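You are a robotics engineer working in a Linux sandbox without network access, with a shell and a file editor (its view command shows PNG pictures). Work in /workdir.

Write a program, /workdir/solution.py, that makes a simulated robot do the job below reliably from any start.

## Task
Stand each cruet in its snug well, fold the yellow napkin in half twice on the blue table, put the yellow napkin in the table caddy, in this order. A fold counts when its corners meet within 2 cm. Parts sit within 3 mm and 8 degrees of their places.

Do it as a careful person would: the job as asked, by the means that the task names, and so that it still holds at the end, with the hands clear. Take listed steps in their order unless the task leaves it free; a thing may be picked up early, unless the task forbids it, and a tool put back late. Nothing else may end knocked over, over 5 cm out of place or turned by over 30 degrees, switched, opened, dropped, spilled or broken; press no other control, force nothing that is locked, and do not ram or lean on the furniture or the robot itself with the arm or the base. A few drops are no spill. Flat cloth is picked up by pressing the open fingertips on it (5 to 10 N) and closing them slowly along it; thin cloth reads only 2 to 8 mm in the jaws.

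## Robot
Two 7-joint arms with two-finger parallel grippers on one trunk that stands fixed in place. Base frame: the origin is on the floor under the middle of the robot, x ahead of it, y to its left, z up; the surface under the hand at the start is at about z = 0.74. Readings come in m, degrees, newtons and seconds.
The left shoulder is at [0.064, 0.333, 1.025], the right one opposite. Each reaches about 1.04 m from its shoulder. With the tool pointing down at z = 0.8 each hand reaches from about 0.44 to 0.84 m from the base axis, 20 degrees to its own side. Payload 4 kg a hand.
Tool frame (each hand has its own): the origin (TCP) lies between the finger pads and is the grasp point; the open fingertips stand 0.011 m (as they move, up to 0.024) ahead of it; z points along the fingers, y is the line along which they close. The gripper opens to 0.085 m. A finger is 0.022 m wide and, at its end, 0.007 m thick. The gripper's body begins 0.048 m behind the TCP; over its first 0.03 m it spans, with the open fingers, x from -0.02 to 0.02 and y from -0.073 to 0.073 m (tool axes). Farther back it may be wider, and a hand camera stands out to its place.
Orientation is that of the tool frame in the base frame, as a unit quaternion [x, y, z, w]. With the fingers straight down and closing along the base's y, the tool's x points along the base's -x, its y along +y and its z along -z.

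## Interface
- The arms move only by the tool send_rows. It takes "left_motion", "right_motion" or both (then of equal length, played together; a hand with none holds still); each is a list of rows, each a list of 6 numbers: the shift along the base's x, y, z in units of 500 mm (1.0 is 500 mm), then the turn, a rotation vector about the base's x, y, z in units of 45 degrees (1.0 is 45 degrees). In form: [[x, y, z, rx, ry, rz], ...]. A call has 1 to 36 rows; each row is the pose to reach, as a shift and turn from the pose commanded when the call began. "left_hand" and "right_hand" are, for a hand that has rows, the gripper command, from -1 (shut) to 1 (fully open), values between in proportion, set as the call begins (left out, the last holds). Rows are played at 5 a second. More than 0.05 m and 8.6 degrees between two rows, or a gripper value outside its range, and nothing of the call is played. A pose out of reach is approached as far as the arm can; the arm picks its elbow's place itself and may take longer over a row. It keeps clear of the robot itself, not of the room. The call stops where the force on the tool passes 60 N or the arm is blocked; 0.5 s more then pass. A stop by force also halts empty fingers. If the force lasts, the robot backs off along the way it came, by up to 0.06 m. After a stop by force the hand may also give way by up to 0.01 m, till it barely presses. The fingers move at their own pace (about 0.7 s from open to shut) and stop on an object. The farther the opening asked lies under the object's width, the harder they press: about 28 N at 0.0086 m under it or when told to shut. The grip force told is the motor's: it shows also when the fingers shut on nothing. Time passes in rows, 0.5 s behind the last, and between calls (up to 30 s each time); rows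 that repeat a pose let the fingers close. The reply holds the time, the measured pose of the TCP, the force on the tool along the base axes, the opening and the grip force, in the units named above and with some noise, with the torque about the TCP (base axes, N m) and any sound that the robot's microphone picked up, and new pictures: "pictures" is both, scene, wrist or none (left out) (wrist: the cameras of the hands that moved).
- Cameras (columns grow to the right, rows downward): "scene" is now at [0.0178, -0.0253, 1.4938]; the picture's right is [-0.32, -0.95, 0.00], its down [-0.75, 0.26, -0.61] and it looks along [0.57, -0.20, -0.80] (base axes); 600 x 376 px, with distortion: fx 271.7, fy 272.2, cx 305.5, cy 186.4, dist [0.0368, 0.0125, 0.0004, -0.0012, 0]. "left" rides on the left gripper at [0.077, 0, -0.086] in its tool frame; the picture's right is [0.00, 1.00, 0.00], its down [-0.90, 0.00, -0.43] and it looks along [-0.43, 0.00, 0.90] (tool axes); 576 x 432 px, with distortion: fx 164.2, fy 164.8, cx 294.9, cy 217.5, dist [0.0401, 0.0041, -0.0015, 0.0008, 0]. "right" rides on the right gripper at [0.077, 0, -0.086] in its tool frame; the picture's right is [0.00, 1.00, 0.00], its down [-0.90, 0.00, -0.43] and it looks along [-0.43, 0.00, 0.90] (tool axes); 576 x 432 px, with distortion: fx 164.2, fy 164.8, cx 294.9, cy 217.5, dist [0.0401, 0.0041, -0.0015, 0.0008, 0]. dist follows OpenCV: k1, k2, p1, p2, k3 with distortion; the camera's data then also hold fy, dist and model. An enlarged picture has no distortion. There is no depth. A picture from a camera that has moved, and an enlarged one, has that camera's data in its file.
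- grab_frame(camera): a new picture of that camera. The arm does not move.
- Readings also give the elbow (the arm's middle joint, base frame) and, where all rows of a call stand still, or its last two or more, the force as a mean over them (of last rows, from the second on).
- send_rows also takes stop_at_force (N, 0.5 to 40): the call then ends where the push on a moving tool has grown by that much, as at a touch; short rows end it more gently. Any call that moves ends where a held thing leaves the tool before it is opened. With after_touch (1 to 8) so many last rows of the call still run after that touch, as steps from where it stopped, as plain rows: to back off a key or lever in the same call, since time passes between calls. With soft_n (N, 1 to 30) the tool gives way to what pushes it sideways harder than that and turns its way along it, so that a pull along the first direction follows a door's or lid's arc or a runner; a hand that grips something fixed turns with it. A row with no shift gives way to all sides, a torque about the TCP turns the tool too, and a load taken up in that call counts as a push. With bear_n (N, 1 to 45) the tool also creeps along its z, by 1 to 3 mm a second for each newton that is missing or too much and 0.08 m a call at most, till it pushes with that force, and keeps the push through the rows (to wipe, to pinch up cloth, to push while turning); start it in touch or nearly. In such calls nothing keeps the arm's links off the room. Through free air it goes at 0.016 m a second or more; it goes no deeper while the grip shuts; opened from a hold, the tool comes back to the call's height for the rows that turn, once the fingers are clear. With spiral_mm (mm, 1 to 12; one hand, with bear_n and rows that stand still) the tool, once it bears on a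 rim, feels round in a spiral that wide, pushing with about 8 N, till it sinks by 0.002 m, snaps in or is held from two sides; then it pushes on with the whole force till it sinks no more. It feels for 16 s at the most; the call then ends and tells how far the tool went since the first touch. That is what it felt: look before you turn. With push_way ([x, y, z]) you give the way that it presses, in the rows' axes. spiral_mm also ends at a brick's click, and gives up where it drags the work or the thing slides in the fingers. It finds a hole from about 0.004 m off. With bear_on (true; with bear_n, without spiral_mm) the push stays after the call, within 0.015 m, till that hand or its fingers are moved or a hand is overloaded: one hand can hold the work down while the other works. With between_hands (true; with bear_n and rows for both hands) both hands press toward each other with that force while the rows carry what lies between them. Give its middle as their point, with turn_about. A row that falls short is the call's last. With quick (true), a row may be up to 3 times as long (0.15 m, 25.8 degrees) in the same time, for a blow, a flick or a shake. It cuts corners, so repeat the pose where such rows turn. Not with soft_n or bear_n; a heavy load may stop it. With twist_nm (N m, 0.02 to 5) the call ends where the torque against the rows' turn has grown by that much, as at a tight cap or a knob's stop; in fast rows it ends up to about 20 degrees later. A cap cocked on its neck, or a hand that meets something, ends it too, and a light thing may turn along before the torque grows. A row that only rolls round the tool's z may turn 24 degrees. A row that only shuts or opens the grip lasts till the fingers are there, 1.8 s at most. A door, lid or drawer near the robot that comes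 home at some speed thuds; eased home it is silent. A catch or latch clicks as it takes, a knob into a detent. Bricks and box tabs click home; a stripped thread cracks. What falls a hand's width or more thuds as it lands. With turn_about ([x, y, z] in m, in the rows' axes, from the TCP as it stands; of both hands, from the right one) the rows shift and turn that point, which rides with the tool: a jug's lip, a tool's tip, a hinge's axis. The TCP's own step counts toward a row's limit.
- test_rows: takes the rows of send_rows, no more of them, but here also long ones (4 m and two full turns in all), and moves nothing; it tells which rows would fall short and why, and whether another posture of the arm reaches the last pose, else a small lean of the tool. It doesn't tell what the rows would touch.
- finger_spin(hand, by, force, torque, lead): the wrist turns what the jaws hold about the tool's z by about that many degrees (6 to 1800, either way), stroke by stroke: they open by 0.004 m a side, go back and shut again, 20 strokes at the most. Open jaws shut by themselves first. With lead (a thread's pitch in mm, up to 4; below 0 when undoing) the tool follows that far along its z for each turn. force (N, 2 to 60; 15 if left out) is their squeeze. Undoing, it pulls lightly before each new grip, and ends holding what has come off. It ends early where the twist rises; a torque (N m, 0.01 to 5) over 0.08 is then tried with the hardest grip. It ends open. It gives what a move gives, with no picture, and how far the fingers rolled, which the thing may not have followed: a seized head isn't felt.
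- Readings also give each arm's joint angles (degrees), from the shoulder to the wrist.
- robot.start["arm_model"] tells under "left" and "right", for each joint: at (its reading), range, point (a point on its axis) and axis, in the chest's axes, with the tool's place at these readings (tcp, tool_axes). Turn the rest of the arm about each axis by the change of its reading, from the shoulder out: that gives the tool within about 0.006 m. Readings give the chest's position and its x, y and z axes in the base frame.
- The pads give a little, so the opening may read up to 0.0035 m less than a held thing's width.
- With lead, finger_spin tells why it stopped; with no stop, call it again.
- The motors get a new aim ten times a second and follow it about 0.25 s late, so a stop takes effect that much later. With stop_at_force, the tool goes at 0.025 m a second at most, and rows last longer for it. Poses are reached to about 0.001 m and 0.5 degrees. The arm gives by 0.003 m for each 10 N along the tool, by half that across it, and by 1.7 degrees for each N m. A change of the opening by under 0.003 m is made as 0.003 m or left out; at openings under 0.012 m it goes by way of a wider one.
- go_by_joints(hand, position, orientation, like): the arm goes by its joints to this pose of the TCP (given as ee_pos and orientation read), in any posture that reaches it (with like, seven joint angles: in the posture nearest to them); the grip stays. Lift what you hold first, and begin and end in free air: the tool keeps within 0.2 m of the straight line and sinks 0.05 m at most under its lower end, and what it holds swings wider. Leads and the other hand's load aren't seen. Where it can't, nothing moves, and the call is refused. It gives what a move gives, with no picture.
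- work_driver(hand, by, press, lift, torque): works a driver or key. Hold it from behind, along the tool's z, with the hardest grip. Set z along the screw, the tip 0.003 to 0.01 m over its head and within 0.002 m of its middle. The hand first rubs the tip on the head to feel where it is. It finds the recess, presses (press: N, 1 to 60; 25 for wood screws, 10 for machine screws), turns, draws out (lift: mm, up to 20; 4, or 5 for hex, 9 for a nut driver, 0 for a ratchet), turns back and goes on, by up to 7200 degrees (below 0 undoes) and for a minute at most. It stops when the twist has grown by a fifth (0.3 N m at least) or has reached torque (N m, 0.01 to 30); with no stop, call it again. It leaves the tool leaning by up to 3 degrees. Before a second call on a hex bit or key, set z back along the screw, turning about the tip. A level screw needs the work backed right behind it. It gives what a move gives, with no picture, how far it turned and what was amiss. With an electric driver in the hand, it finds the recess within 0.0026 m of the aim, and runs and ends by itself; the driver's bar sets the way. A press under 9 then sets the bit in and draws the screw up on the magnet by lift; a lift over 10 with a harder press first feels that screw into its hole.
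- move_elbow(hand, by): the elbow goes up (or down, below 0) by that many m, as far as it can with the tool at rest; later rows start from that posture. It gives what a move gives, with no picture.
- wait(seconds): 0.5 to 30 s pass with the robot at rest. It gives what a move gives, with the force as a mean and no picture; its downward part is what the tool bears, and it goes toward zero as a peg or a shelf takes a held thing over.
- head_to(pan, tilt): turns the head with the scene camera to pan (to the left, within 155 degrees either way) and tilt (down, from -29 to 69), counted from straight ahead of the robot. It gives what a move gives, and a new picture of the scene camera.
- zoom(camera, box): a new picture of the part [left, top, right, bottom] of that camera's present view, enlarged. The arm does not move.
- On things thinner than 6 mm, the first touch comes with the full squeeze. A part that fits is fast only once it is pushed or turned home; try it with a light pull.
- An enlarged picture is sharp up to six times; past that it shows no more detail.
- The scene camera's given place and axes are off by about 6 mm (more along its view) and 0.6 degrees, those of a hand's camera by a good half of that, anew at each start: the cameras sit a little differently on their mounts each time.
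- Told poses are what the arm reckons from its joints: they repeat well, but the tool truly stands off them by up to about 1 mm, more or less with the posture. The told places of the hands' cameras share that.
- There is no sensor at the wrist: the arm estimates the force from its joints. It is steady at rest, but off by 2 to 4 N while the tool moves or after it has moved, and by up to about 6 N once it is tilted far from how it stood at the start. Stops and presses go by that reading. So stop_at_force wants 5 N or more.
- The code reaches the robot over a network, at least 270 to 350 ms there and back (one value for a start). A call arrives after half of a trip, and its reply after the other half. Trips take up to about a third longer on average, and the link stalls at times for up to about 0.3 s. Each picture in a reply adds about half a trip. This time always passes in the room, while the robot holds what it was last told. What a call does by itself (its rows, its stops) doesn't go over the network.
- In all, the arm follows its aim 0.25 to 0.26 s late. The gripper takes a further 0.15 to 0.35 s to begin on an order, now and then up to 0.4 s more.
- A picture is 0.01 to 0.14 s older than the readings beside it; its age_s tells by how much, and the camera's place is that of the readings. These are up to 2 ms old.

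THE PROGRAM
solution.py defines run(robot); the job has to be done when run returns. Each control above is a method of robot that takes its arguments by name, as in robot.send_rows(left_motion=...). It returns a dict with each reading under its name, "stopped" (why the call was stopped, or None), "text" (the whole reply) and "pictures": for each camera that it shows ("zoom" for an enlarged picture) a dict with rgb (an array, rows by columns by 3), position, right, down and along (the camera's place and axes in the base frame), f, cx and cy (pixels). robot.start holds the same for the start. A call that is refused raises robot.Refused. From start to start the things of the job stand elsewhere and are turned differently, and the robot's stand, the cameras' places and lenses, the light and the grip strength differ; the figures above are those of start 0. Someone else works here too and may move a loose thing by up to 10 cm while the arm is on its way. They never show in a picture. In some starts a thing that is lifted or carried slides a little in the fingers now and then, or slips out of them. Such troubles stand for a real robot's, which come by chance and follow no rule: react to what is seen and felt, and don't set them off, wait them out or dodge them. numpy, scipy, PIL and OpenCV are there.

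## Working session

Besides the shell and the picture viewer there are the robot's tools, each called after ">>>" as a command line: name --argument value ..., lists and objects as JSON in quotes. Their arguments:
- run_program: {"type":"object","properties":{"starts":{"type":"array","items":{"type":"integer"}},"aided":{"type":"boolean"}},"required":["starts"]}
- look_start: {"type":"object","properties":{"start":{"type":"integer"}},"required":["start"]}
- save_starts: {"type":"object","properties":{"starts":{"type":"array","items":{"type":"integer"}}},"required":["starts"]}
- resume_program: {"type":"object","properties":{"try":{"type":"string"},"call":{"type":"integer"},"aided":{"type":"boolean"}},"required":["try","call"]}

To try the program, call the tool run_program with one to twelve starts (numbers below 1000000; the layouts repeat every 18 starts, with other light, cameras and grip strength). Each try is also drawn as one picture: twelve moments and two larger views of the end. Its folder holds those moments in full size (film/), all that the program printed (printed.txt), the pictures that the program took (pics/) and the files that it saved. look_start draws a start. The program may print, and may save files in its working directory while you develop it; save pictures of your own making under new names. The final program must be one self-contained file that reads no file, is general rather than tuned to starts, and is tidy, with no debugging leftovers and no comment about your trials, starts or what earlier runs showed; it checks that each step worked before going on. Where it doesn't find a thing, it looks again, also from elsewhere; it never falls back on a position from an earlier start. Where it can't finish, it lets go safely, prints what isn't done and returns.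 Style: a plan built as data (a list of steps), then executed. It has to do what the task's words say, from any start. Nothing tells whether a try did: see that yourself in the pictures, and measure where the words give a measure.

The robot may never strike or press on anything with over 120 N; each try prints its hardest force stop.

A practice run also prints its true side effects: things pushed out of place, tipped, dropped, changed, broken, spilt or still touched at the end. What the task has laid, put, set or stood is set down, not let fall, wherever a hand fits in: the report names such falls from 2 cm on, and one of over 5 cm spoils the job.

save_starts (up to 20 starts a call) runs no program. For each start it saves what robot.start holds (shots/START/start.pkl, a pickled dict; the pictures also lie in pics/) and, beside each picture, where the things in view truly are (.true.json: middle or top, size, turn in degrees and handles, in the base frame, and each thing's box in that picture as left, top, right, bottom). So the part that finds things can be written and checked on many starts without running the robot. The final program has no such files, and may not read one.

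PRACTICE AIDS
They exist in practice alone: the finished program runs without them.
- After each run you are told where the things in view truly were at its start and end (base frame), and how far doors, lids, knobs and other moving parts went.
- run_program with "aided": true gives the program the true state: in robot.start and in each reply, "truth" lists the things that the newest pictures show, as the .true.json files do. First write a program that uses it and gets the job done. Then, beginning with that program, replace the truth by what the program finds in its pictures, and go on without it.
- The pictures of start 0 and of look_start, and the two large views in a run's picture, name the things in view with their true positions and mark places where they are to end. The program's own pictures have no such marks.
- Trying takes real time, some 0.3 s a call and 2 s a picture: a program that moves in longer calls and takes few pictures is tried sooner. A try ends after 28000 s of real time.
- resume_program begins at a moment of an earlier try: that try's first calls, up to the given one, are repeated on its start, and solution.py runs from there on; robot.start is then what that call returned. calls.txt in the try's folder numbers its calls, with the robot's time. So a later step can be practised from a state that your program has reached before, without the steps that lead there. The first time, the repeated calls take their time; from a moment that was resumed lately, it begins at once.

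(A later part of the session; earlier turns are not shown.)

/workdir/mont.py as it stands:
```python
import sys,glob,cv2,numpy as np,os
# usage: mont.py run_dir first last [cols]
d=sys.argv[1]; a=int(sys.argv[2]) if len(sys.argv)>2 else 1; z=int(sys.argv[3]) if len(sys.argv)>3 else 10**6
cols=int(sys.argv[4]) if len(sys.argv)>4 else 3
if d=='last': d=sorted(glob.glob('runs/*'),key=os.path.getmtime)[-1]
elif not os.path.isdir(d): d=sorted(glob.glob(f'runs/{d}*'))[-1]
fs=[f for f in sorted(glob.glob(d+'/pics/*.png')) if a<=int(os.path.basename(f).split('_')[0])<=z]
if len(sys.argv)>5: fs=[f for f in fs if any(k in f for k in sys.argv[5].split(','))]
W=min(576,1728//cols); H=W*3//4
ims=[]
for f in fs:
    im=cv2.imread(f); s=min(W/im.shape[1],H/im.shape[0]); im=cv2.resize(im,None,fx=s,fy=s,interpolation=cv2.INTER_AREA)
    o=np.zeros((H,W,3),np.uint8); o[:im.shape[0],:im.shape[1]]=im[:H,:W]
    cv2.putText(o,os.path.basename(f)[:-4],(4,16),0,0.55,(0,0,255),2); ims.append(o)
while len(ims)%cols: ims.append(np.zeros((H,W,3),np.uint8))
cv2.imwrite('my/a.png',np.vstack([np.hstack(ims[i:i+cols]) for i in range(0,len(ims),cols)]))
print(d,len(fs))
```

>>> run_program --starts '[0,1,2,3]' --aided true

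```text
start 0: the program ran to its end; ended at 33 s after 17 calls; force stops 0; side effects: none; picture: runs/011_start0/film.png
truly, at the start (base frame, m): table caddy middle [0.61, 0.027, 0.753], turned -91.0 degrees; oil cruet middle [0.687, -0.572, 0.798], turned 10.0 degrees; vinegar cruet middle [0.732, -0.641, 0.793], turned -144.0 degrees; mustard cruet middle [0.613, -0.571, 0.776], turned 31.0 degrees; salt cruet middle [0.618, -0.639, 0.782], turned -41.0 degrees; pepper cruet middle [0.552, -0.595, 0.779], turned -15.0 degrees; herb cruet middle [0.484, -0.691, 0.77], turned -21.0 degrees; yellow napkin middle [0.66, -0.336, 0.749], its own corners [[0.79, -0.19, 0.741], [0.648, -0.19, 0.741], [0.512, -0.48, 0.741], [0.683, -0.476, 0.741]], 48% lying open; blue table top [0.813, -0.26, 0.74], turned -90.0 degrees; table caddy top [0.577, 0.028, 0.747], turned -91.0 degrees; cork tray middle [0.628, -0.61, 0.747], turned -90.0 degrees
truly, at the end (base frame, m): table caddy middle [0.61, 0.027, 0.753], turned -91.0 degrees; oil cruet middle [0.687, -0.572, 0.798], turned 10.0 degrees; vinegar cruet middle [0.732, -0.641, 0.793], turned -144.0 degrees; mustard cruet middle [0.613, -0.571, 0.776], turned 31.0 degrees; salt cruet middle [0.618, -0.639, 0.782], turned -41.0 degrees; pepper cruet middle [0.552, -0.595, 0.779], turned -15.0 degrees; herb cruet middle [0.484, -0.691, 0.77], turned -21.0 degrees; yellow napkin middle [0.66, -0.336, 0.749], its own corners [[0.79, -0.19, 0.741], [0.648, -0.19, 0.741], [0.512, -0.48, 0.741], [0.683, -0.476, 0.741]], 48% lying open; blue table top [0.813, -0.26, 0.74], turned -90.0 degrees; table caddy top [0.577, 0.028, 0.747], turned -91.0 degrees; blue t-shirt middle [1.069, 0.116, 0.773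], its own corners (two of the hem, then the upper outer ends) [[1.004, 0.114, 0.741], [1.058, 0.11, 0.741], [1.105, 0.018, 0.741], [1.016, 0.189, 0.741]], the middle of its top edge [1.136, 0.105, 0.742], 18% lying open

start 1: the program ran to its end; ended at 32 s after 17 calls; force stops 0; side effects: none; picture: runs/011_start1/film.png
truly, at the start (base frame, m): table caddy middle [0.687, 0.049, 0.753], turned 0.0 degrees; oil cruet middle [0.696, -0.572, 0.798], turned -94.0 degrees; vinegar cruet middle [0.69, -0.652, 0.793], turned -94.0 degrees; mustard cruet middle [0.616, -0.566, 0.776], turned -94.0 degrees; salt cruet middle [0.643, -0.622, 0.782], turned -2.0 degrees; pepper cruet middle [0.538, -0.601, 0.779], turned -118.0 degrees; herb cruet middle [0.567, -0.671, 0.776], turned 74.0 degrees; yellow napkin middle [0.655, -0.335, 0.749], its own corners [[0.786, -0.189, 0.741], [0.643, -0.189, 0.741], [0.507, -0.478, 0.741], [0.68, -0.474, 0.741]], 47% lying open; blue table top [0.813, -0.26, 0.74], turned -90.0 degrees; table caddy top [0.687, 0.015, 0.747], turned 0.0 degrees; cork tray middle [0.613, -0.606, 0.747], turned -94.0 degrees
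truly, at the end (base frame, m): table caddy middle [0.687, 0.049, 0.753], turned 0.0 degrees; oil cruet middle [0.696, -0.572, 0.798], turned -94.0 degrees; vinegar cruet middle [0.69, -0.652, 0.793], turned -94.0 degrees; mustard cruet middle [0.616, -0.566, 0.776], turned -94.0 degrees; salt cruet middle [0.643, -0.622, 0.782], turned -2.0 degrees; pepper cruet middle [0.538, -0.601, 0.779], turned -118.0 degrees; herb cruet middle [0.567, -0.671, 0.776], turned 74.0 degrees; yellow napkin middle [0.655, -0.335, 0.749], its own corners [[0.786, -0.189, 0.741], [0.643, -0.189, 0.741], [0.507, -0.478, 0.741], [0.68, -0.474, 0.741]], 47% lying open; blue table top [0.813, -0.26, 0.74], turned -90.0 degrees; table caddy top [0.687, 0.015, 0.747], turned 0.0 degrees; blue t-shirt middle [1.069, 0.116, 0.773], its own corners (two of the hem, then the upper outer ends) [[1.004, 0.114, 0.741], [1.058, 0.11, 0.741], [1.105, 0.018, 0.741], [1.016, 0.189, 0.741]], the middle of its top edge [1.136, 0.105, 0.742], 18% lying open; coffee jug middle [0.927, 0.4, 0.975], turned 0.0 degrees; radio tuning knob middle [1.049, 0.341, 0.956], turned to 0.0 degrees (shut 0.0, open 270.0); radio volume knob middle [1.049, 0.388, 0.956], turned to 0.0 degrees (shut 0.0, open 270.0)
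truly, parts that move: radio tuning knob turns from 0 (shut) to 270 (open) degrees: 0 at the start, 0 to 0 on the way, 0 at the end; radio volume knob turns from 0 (shut) to 270 (open) degrees: 0 at the start, 0 to 0 on the way, 0 at the end

start 2: the program ran to its end; ended at 31 s after 17 calls; force stops 0; side effects: none; picture: runs/011_start2/film.png
truly, at the start (base frame, m): table caddy middle [0.612, -0.044, 0.753], turned -88.0 degrees; oil cruet middle [0.665, -0.692, 0.798], turned -123.0 degrees; vinegar cruet middle [0.677, -0.759, 0.793], turned -2.0 degrees; mustard cruet middle [0.578, -0.67, 0.776], turned -90.0 degrees; salt cruet middle [0.429, -0.674, 0.776], turned -113.0 degrees; pepper cruet middle [0.487, -0.761, 0.779], turned -2.0 degrees; herb cruet middle [0.598, -0.734, 0.776], turned -51.0 degrees; yellow napkin middle [0.559, -0.448, 0.749], its own corners [[0.651, -0.274, 0.741], [0.508, -0.31, 0.741], [0.45, -0.62, 0.741], [0.617, -0.576, 0.741]], 47% lying open; blue table top [0.763, -0.36, 0.74], turned -90.0 degrees; table caddy top [0.579, -0.046, 0.747], turned -88.0 degrees; cork tray middle [0.578, -0.71, 0.747], turned -90.0 degrees
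truly, at the end (base frame, m): table caddy middle [0.612, -0.044, 0.753], turned -88.0 degrees; oil cruet middle [0.665, -0.692, 0.798], turned -123.0 degrees; vinegar cruet middle [0.677, -0.759, 0.793], turned -2.0 degrees; mustard cruet middle [0.578, -0.67, 0.776], turned -90.0 degrees; salt cruet middle [0.429, -0.674, 0.776], turned -113.0 degrees; herb cruet middle [0.598, -0.734, 0.776], turned -51.0 degrees; yellow napkin middle [0.559, -0.448, 0.749], its own corners [[0.651, -0.274, 0.741], [0.508, -0.31, 0.741], [0.45, -0.62, 0.741], [0.617, -0.576, 0.741]], 47% lying open; blue table top [0.763, -0.36, 0.74], turned -90.0 degrees; table caddy top [0.579, -0.046, 0.747], turned -88.0 degrees; blue t-shirt middle [1.019, 0.016, 0.773], its own corners (two of the hem, then the upper outer ends) [[0.954, 0.014, 0.741], [1.008, 0.01, 0.741], [1.055, -0.082, 0.741], [0.966, 0.089, 0.741]], the middle of its top edge [1.086, 0.004, 0.742], 18% lying open
truly, parts that move: radio tuning knob turns from 0 (shut) to 270 (open) degrees: 0 at the start, 0 to 0 on the way, 0 at the end; radio volume knob turns from 0 (shut) to 270 (open) degrees: 0 at the start, 0 to 0 on the way, 0 at the end

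start 3: the program ran to its end; ended at 32 s after 17 calls; force stops 0; side effects: none; picture: runs/011_start3/film.png
truly, at the start (base frame, m): table caddy middle [0.658, -0.036, 0.753], turned 12.0 degrees; oil cruet middle [0.679, -0.676, 0.798], turned -97.0 degrees; vinegar cruet middle [0.659, -0.766, 0.793], turned -76.0 degrees; mustard cruet middle [0.6, -0.666, 0.776], turned -97.0 degrees; salt cruet middle [0.505, -0.65, 0.782], turned -77.0 degrees; pepper cruet middle [0.628, -0.609, 0.773], turned 49.0 degrees; herb cruet middle [0.511, -0.736, 0.776], turned -97.0 degrees; yellow napkin middle [0.602, -0.414, 0.749], its own corners [[0.707, -0.247, 0.741], [0.564, -0.273, 0.741], [0.477, -0.578, 0.741], [0.649, -0.547, 0.741]], 47% lying open; blue table top [0.763, -0.36, 0.74], turned -90.0 degrees; table caddy top [0.665, -0.068, 0.747], turned 12.0 degrees; cork tray middle [0.595, -0.706, 0.747], turned -97.0 degrees
truly, at the end (base frame, m): table caddy middle [0.658, -0.036, 0.753], turned 12.0 degrees; oil cruet middle [0.679, -0.676, 0.798], turned -97.0 degrees; vinegar cruet middle [0.659, -0.766, 0.793], turned -76.0 degrees; mustard cruet middle [0.6, -0.666, 0.776], turned -97.0 degrees; salt cruet middle [0.505, -0.65, 0.782], turned -77.0 degrees; pepper cruet middle [0.628, -0.609, 0.773], turned 49.0 degrees; herb cruet middle [0.511, -0.736, 0.776], turned -97.0 degrees; yellow napkin middle [0.602, -0.414, 0.749], its own corners [[0.707, -0.247, 0.741], [0.564, -0.273, 0.741], [0.477, -0.578, 0.741], [0.649, -0.547, 0.741]], 47% lying open; blue table top [0.763, -0.36, 0.74], turned -90.0 degrees; table caddy top [0.665, -0.068, 0.747], turned 12.0 degrees; coffee jug middle [0.877, 0.3, 0.975],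 turned 0.0 degrees; blue t-shirt middle [1.019, 0.016, 0.773], its own corners (two of the hem, then the upper outer ends) [[0.954, 0.014, 0.741], [1.008, 0.01, 0.741], [1.055, -0.082, 0.741], [0.966, 0.089, 0.741]], the middle of its top edge [1.086, 0.004, 0.742], 18% lying open; radio tuning knob middle [0.999, 0.241, 0.956], turned to 0.0 degrees (shut 0.0, open 270.0); radio volume knob middle [0.999, 0.288, 0.956], turned to 0.0 degrees (shut 0.0, open 270.0); tablet dish middle [0.74, 0.495, 0.91], turned 180.0 degrees; vitamin tablet middle [0.728, 0.502, 0.907], turned 180.0 degrees
truly, parts that move: radio tuning knob turns from 0 (shut) to 270 (open) degrees: 0 at the start, 0 to 0 on the way, 0 at the end; radio volume knob turns from 0 (shut) to 270 (open) degrees: 0 at the start, 0 to 0 on the way, 0 at the end
```

```bash
cd /workdir; ls runs/011_start0/pics | tr '\n' ' '; python mont.py 011_start0 0 20 3 >/dev/null 2>&1; python - <<'EOF'
import cv2,glob,numpy as np,pickle
ims=[]
for t in ['scene','scene_caddy','scene_cruets','c0z','c1z','w0z','w1z','w2z','w3z']:
    r=pickle.load(open(f'runs/011_start0/{t}.pkl','rb')); p=list(r['pictures'].values())[-1]
    o=np.zeros((432,576,3),np.uint8); im=p['rgb'][:432,:576,::-1]; o[:im.shape[0],:im.shape[1]]=im; ims.append(o)
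cv2.imwrite('my/a.png',np.vstack([np.hstack(ims[i:i+3]) for i in (0,3,6)]))
EOF
```

```text
000_left.json 000_left.png 000_right.json 000_right.png 000_scene.json 000_scene.png 004_scene.json 004_scene.png 005_zoom.json 005_zoom.png 006_zoom.json 006_zoom.png 007_right.json 007_right.png 008_zoom.json 008_zoom.png 009_right.json 009_right.png 011_zoom.json 011_zoom.png 012_right.json 012_right.png 013_zoom.json 013_zoom.png 015_right.json 015_right.png 016_zoom.json 016_zoom.png 017_right.json 017_right.png 019_zoom.json 019_zoom.png 020_right.json 020_right.png 021_zoom.json 021_zoom.png 
```

View /workdir/my/a.png

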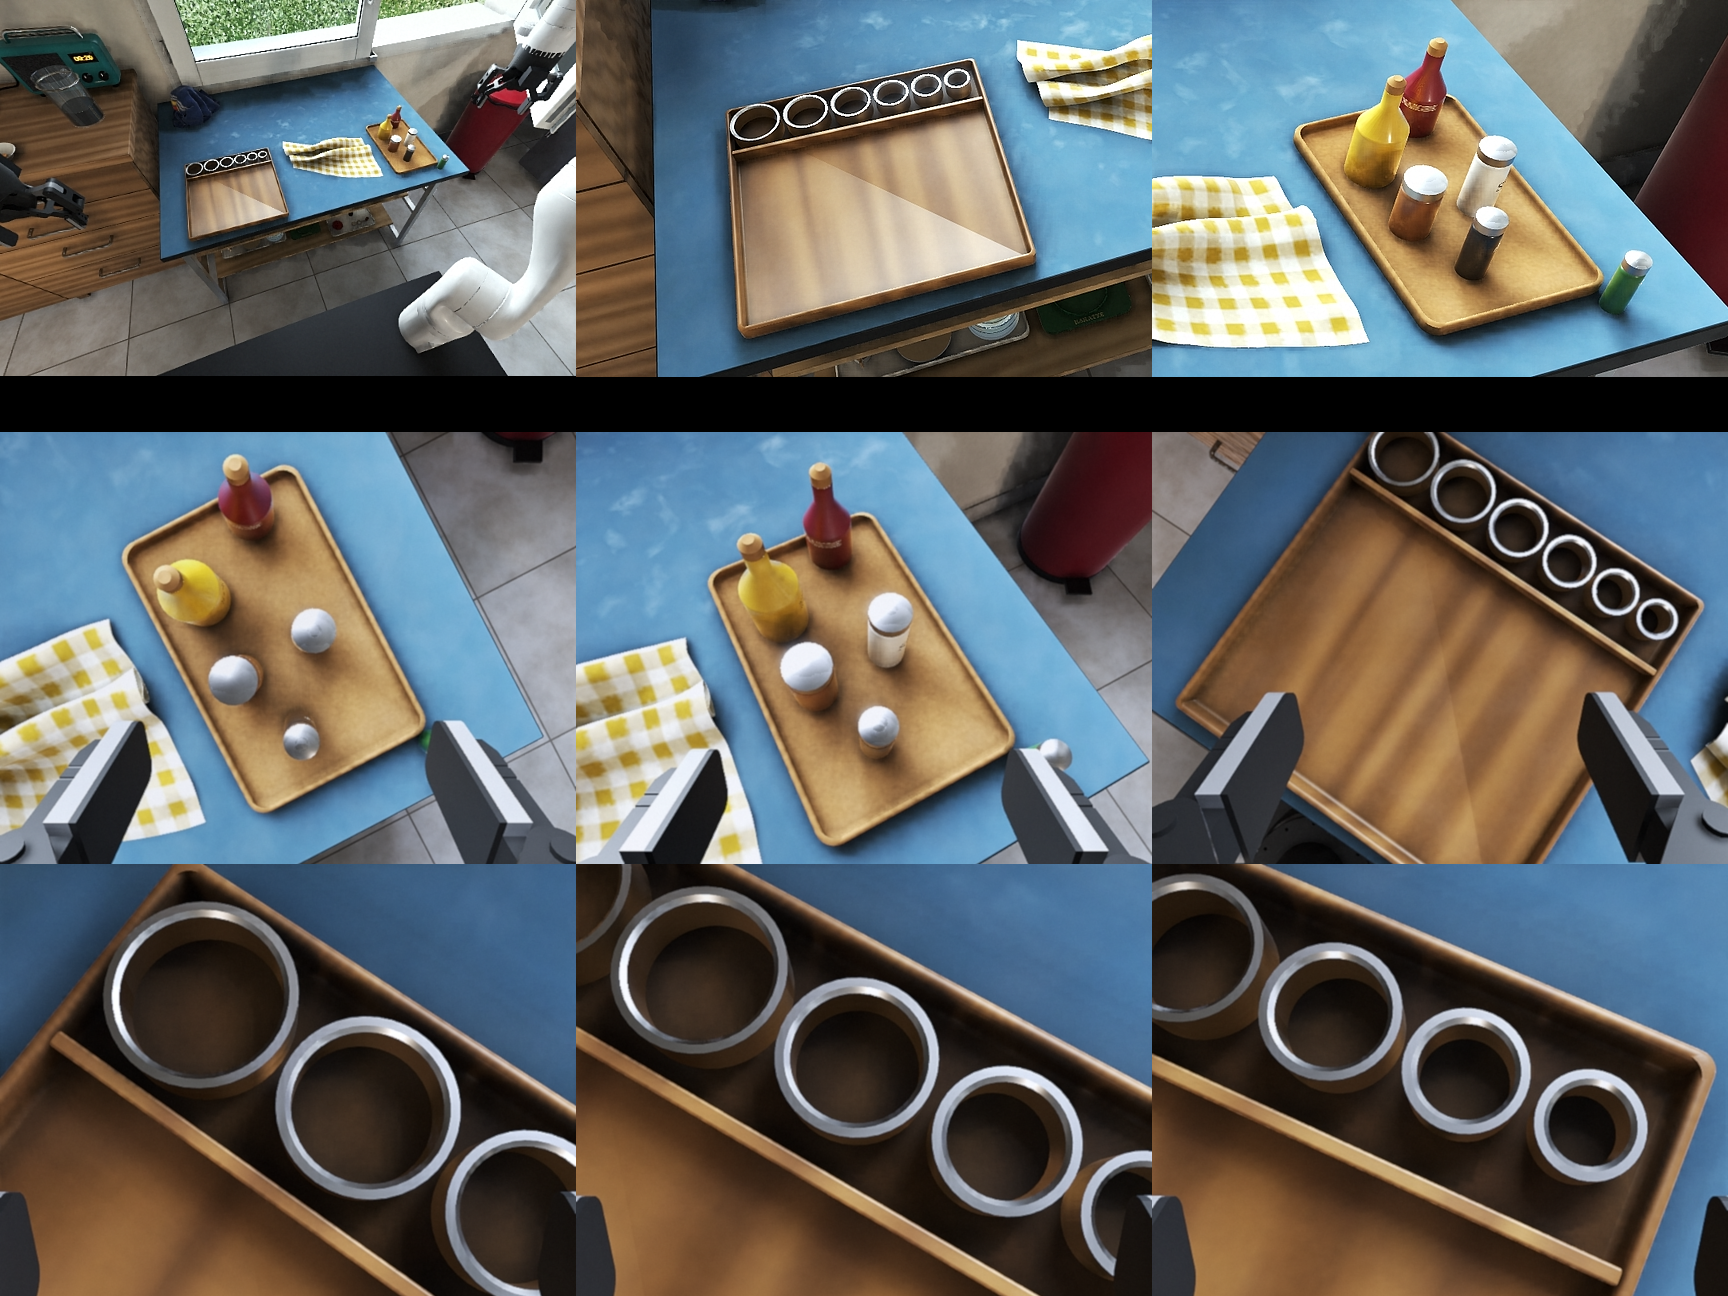

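```bash
cd /workdir; cat > v.py <<'EOF'
import numpy as np, cv2, pickle
from scipy.optimize import least_squares
from scipy import ndimage as ndi
np.set_printoptions(precision=4, suppress=True, linewidth=160)
class View:
    def __init__(s, p):
        s.rgb=p['rgb']; s.c=np.array(p['position'],float); s.R=np.array([p['right'],p['down'],p['along']],float)
        s.f=np.array([p['f'],p.get('fy',p['f'])]); s.pp=np.array([p['cx'],p['cy']]); s.k=p.get('dist')
    def px(s,P):
        d=(np.asarray(P)-s.c)@s.R.T; x=d[...,:2]/d[...,2:]
        if s.k is not None:
            k1,k2,p1,p2,k3=s.k; r2=(x*x).sum(-1,keepdims=True); a,b=x[...,:1],x[...,1:]
            x=x*(1+k1*r2+k2*r2**2+k3*r2**3)+np.concatenate([2*p1*a*b+p2*(r2+2*a*a),p1*(r2+2*b*b)+2*p2*a*b],-1)
        return x*s.f+s.pp
    def ray(s,uv):
        x=(np.asarray(uv,float)-s.pp)/s.f
        return np.concatenate([x,np.ones(x.shape[:-1]+(1,))],-1)@s.R
    def hit(s,uv,z):
        d=s.ray(uv); return s.c+d*((z-s.c[2])/d[...,2:])
    def at(s,P,img=None):
        u=s.px(P).astype(np.float32); img=s.rgb if img is None else img
        return cv2.remap(img,u[...,0],u[...,1],cv2.INTER_LINEAR)
def load(run,tag):
    r=pickle.load(open(f'runs/{run}/{tag}.pkl','rb')); return View(list(r['pictures'].values())[-1]), r
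def unit(a): return np.array([np.cos(np.radians(a)), np.sin(np.radians(a)), 0.])
EOF
cat > m1.py <<'EOF'
from v import *
run='011_start0'
v,r=load(run,'w2z'); print({k:x for k,x in r['pictures']['zoom'].items() if k!='rgb'})
C=np.array([0.61,0.027,0]); e=unit(-91); n=unit(-1)
out=[]
for tag in ['w0z','w1z','w2z','w3z']:
    v,r=load(run,tag)
    a,b=np.meshgrid(np.arange(-0.16,0.16,0.0002),np.arange(0.155,0.07,-0.0002))
    P=C+a[...,None]*e+b[...,None]*n+[0,0,0.768]
    out.append(v.at(P)[...,::-1])
cv2.imwrite('my/a.png',np.vstack(out[:3])[::1])
EOF
python m1.py
```

```text
{'position': array([0.685 , 0.0049, 0.9597]), 'right': array([ 0.4792, -0.8777,  0.0009]), 'down': array([-0.8569, -0.4681, -0.2158]), 'along': array([ 0.1898,  0.1026, -0.9765]), 'f': 680.6, 'cx': 291.9, 'cy': 204.9, 'age_s': 0.031}
```

View /workdir/my/a.png

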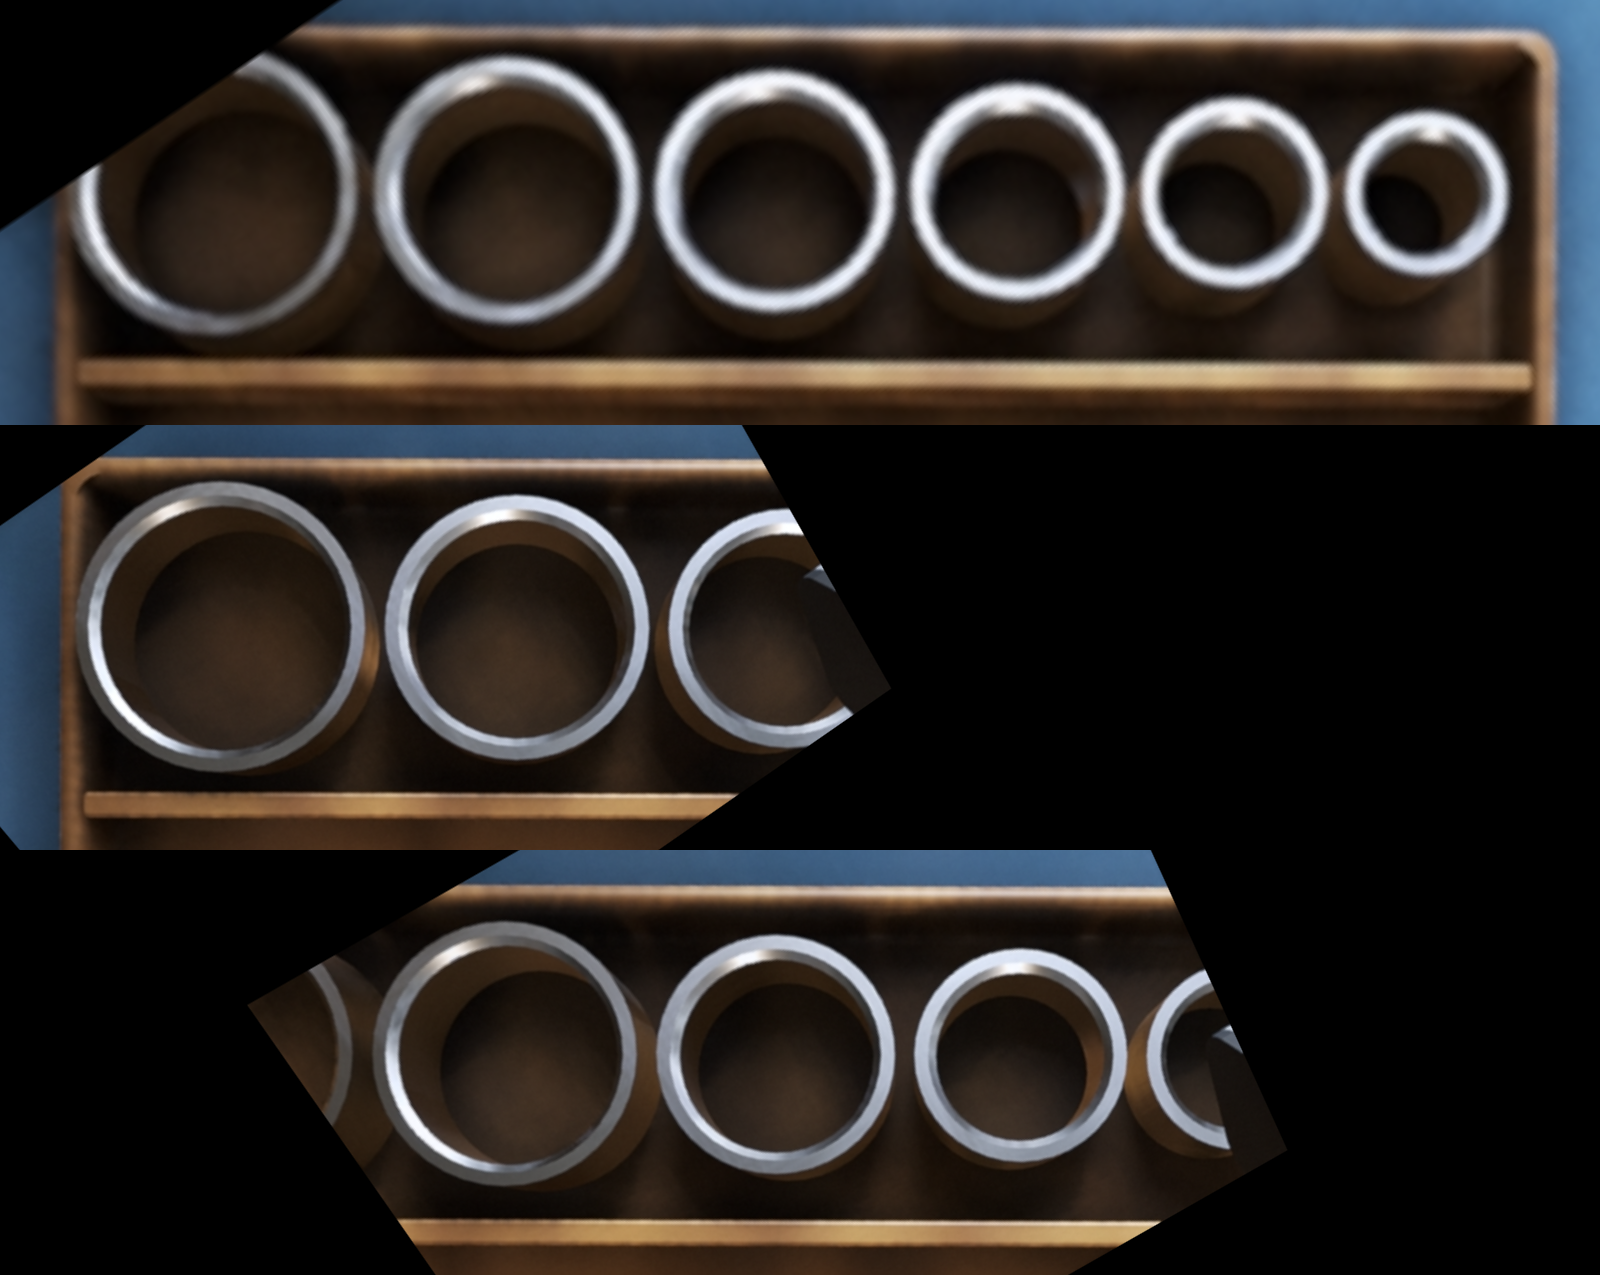

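```bash
cd /workdir; cat > m2.py <<'EOF'
from v import *
from scipy.spatial.transform import Rotation as Rot
import copy
D=np.array([.046,.041,.036,.031,.026,.021])
S0=np.array([-0.114,-0.057,-0.005,0.043,0.086,0.124])
truth={0:([0.61,0.027],-91),1:([0.687,0.049],0),2:([0.612,-0.044],-88),3:([0.658,-0.036],12)}
def adj(v,m):
    w=copy.copy(v); w.c=v.c+m[:3]@v.R; w.R=Rot.from_rotvec(m[3:]).as_matrix()@v.R; return w
for st in truth:
    C=np.r_[truth[st][0],0]; e=unit(truth[st][1]); n=unit(truth[st][1]+90)
    V=[load(f'011_start{st}',t)[0] for t in ['w0z','w1z','w2z','w3z']]
    G=[cv2.GaussianBlur(v.rgb.min(2).astype(np.float32),(0,0),0.8) for v in V]
    x=np.r_[np.zeros(6),0.775,S0,np.full(6,0.114),D/2+0.005]
    ang=np.arange(0,360,6); U=np.array([unit(a) for a in ang])
    def cen(x): return C+x[7:13,None]*e+x[13:19,None]*n+[0,0,x[6]]
    for span in [0.004,0.003,0.002,0.001,0.001]:
        obs=[]
        for k,v in enumerate(V):
            w=adj(v,x[:6]); t=np.arange(-span,span,0.0001)
            for i in range(6):
                P=cen(x)[i]+U[:,None]*(x[19+i]+t)[None,:,None]
                u=w.px(P); ok=((u>3)&(u<[572,428])).all((1,2))
                pr=w.at(P,G[k]); g=-np.gradient(np.sqrt(pr+5),axis=1); j=g.argmax(1); ok&=(g.max(1)>0.1)&(j>0)&(j<len(t)-1)
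                if ok.sum()>10: obs.append((k,i,u[np.arange(len(j)),j][ok]))
        def res(x):
            W=[adj(v,x[:6]) for v in V]; c=cen(x)
            r=[(np.linalg.norm(W[k].hit(u,x[6])-c[i],axis=1)-x[19+i])/0.0003 for k,i,u in obs]
            return np.concatenate(r+[x[:3]/0.0007,x[3:6]/0.001])
        s=least_squares(res,x,loss='cauchy',x_scale=0.001); x=s.x
    print(st,'cam',x[:6],'z',x[6].round(4),'rms',np.median(abs(s.fun)).round(2)); print('  s',x[7:13],'n',x[13:19],'\n  2r-D',2*x[19:]-D)
    w=adj(V[2],x[:6]); t=np.arange(-0.008,0.002,0.0004)
    print((w.at(cen(x)[2]+U[:,None]*(x[21]+t)[None,:,None],G[2]).mean(0)).round())
EOF
python m2.py
```

```text
0 cam [ 0.0132 -0.003  -0.0002  0.0115  0.0092 -0.0135] z 0.7736 rms 0.39
  s [-0.1054 -0.0476  0.0052  0.0528  0.0955  0.133 ] n [0.1212 0.1203 0.1196 0.1188 0.1181 0.1176] 
  2r-D [0.0107 0.0107 0.0108 0.0108 0.0107 0.0107]
[ 19.  19.  20.  20.  21.  22.  29.  51.  82. 108. 124. 129. 135. 147. 156. 158. 158. 158. 153. 118.  60.  26.  20.  19.  18.]
1 cam [-0.0017 -0.001   0.0001  0.0005  0.0002  0.0026] z 0.7647 rms 0.35
  s [-0.119  -0.0615 -0.009   0.0386  0.0865  0.1259] n [0.114  0.114  0.1142 0.1143 0.1158 0.1201] 
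  2r-D [0.0104 0.0105 0.0105 0.0106 0.0139 0.0164]
[ 35.  35.  35.  35.  35.  36.  37.  43.  66. 104. 124. 128. 137. 162. 169. 164. 163. 164. 165. 141.  79.  43.  36.  35.  35.]
2 cam [ 0.0054 -0.005  -0.0221  0.0225  0.0041 -0.0038] z 0.7857 rms 0.39
  s [-0.1098 -0.0525 -0.0001  0.0473  0.0897  0.1271] n [0.1155 0.115  0.1144 0.1139 0.1134 0.1129] 
  2r-D [0.0102 0.0104 0.0104 0.0104 0.0104 0.0105]
[ 11.  11.  11.  11.  12.  12.  13.  23.  47.  77.  94.  98. 101. 108. 112. 112. 112. 113. 111.  87.  39.  14.  10.   9.   9.]
3 cam [-0.0046  0.0002 -0.      0.0056 -0.0076  0.0108] z 0.7644 rms 0.38
  s [-0.1205 -0.0632 -0.0107  0.0369  0.0796  0.1173] n [0.1174 0.1194 0.12   0.1206 0.1211 0.1215] 
  2r-D [0.0079 0.0106 0.0106 0.0106 0.0106 0.0107]
[ 14.  14.  15.  15.  16.  16.  17.  25.  53.  92. 111. 115. 115. 106.  97.  94.  94.  94.  94.  81.  41.  17.  14.  13.  13.]
```

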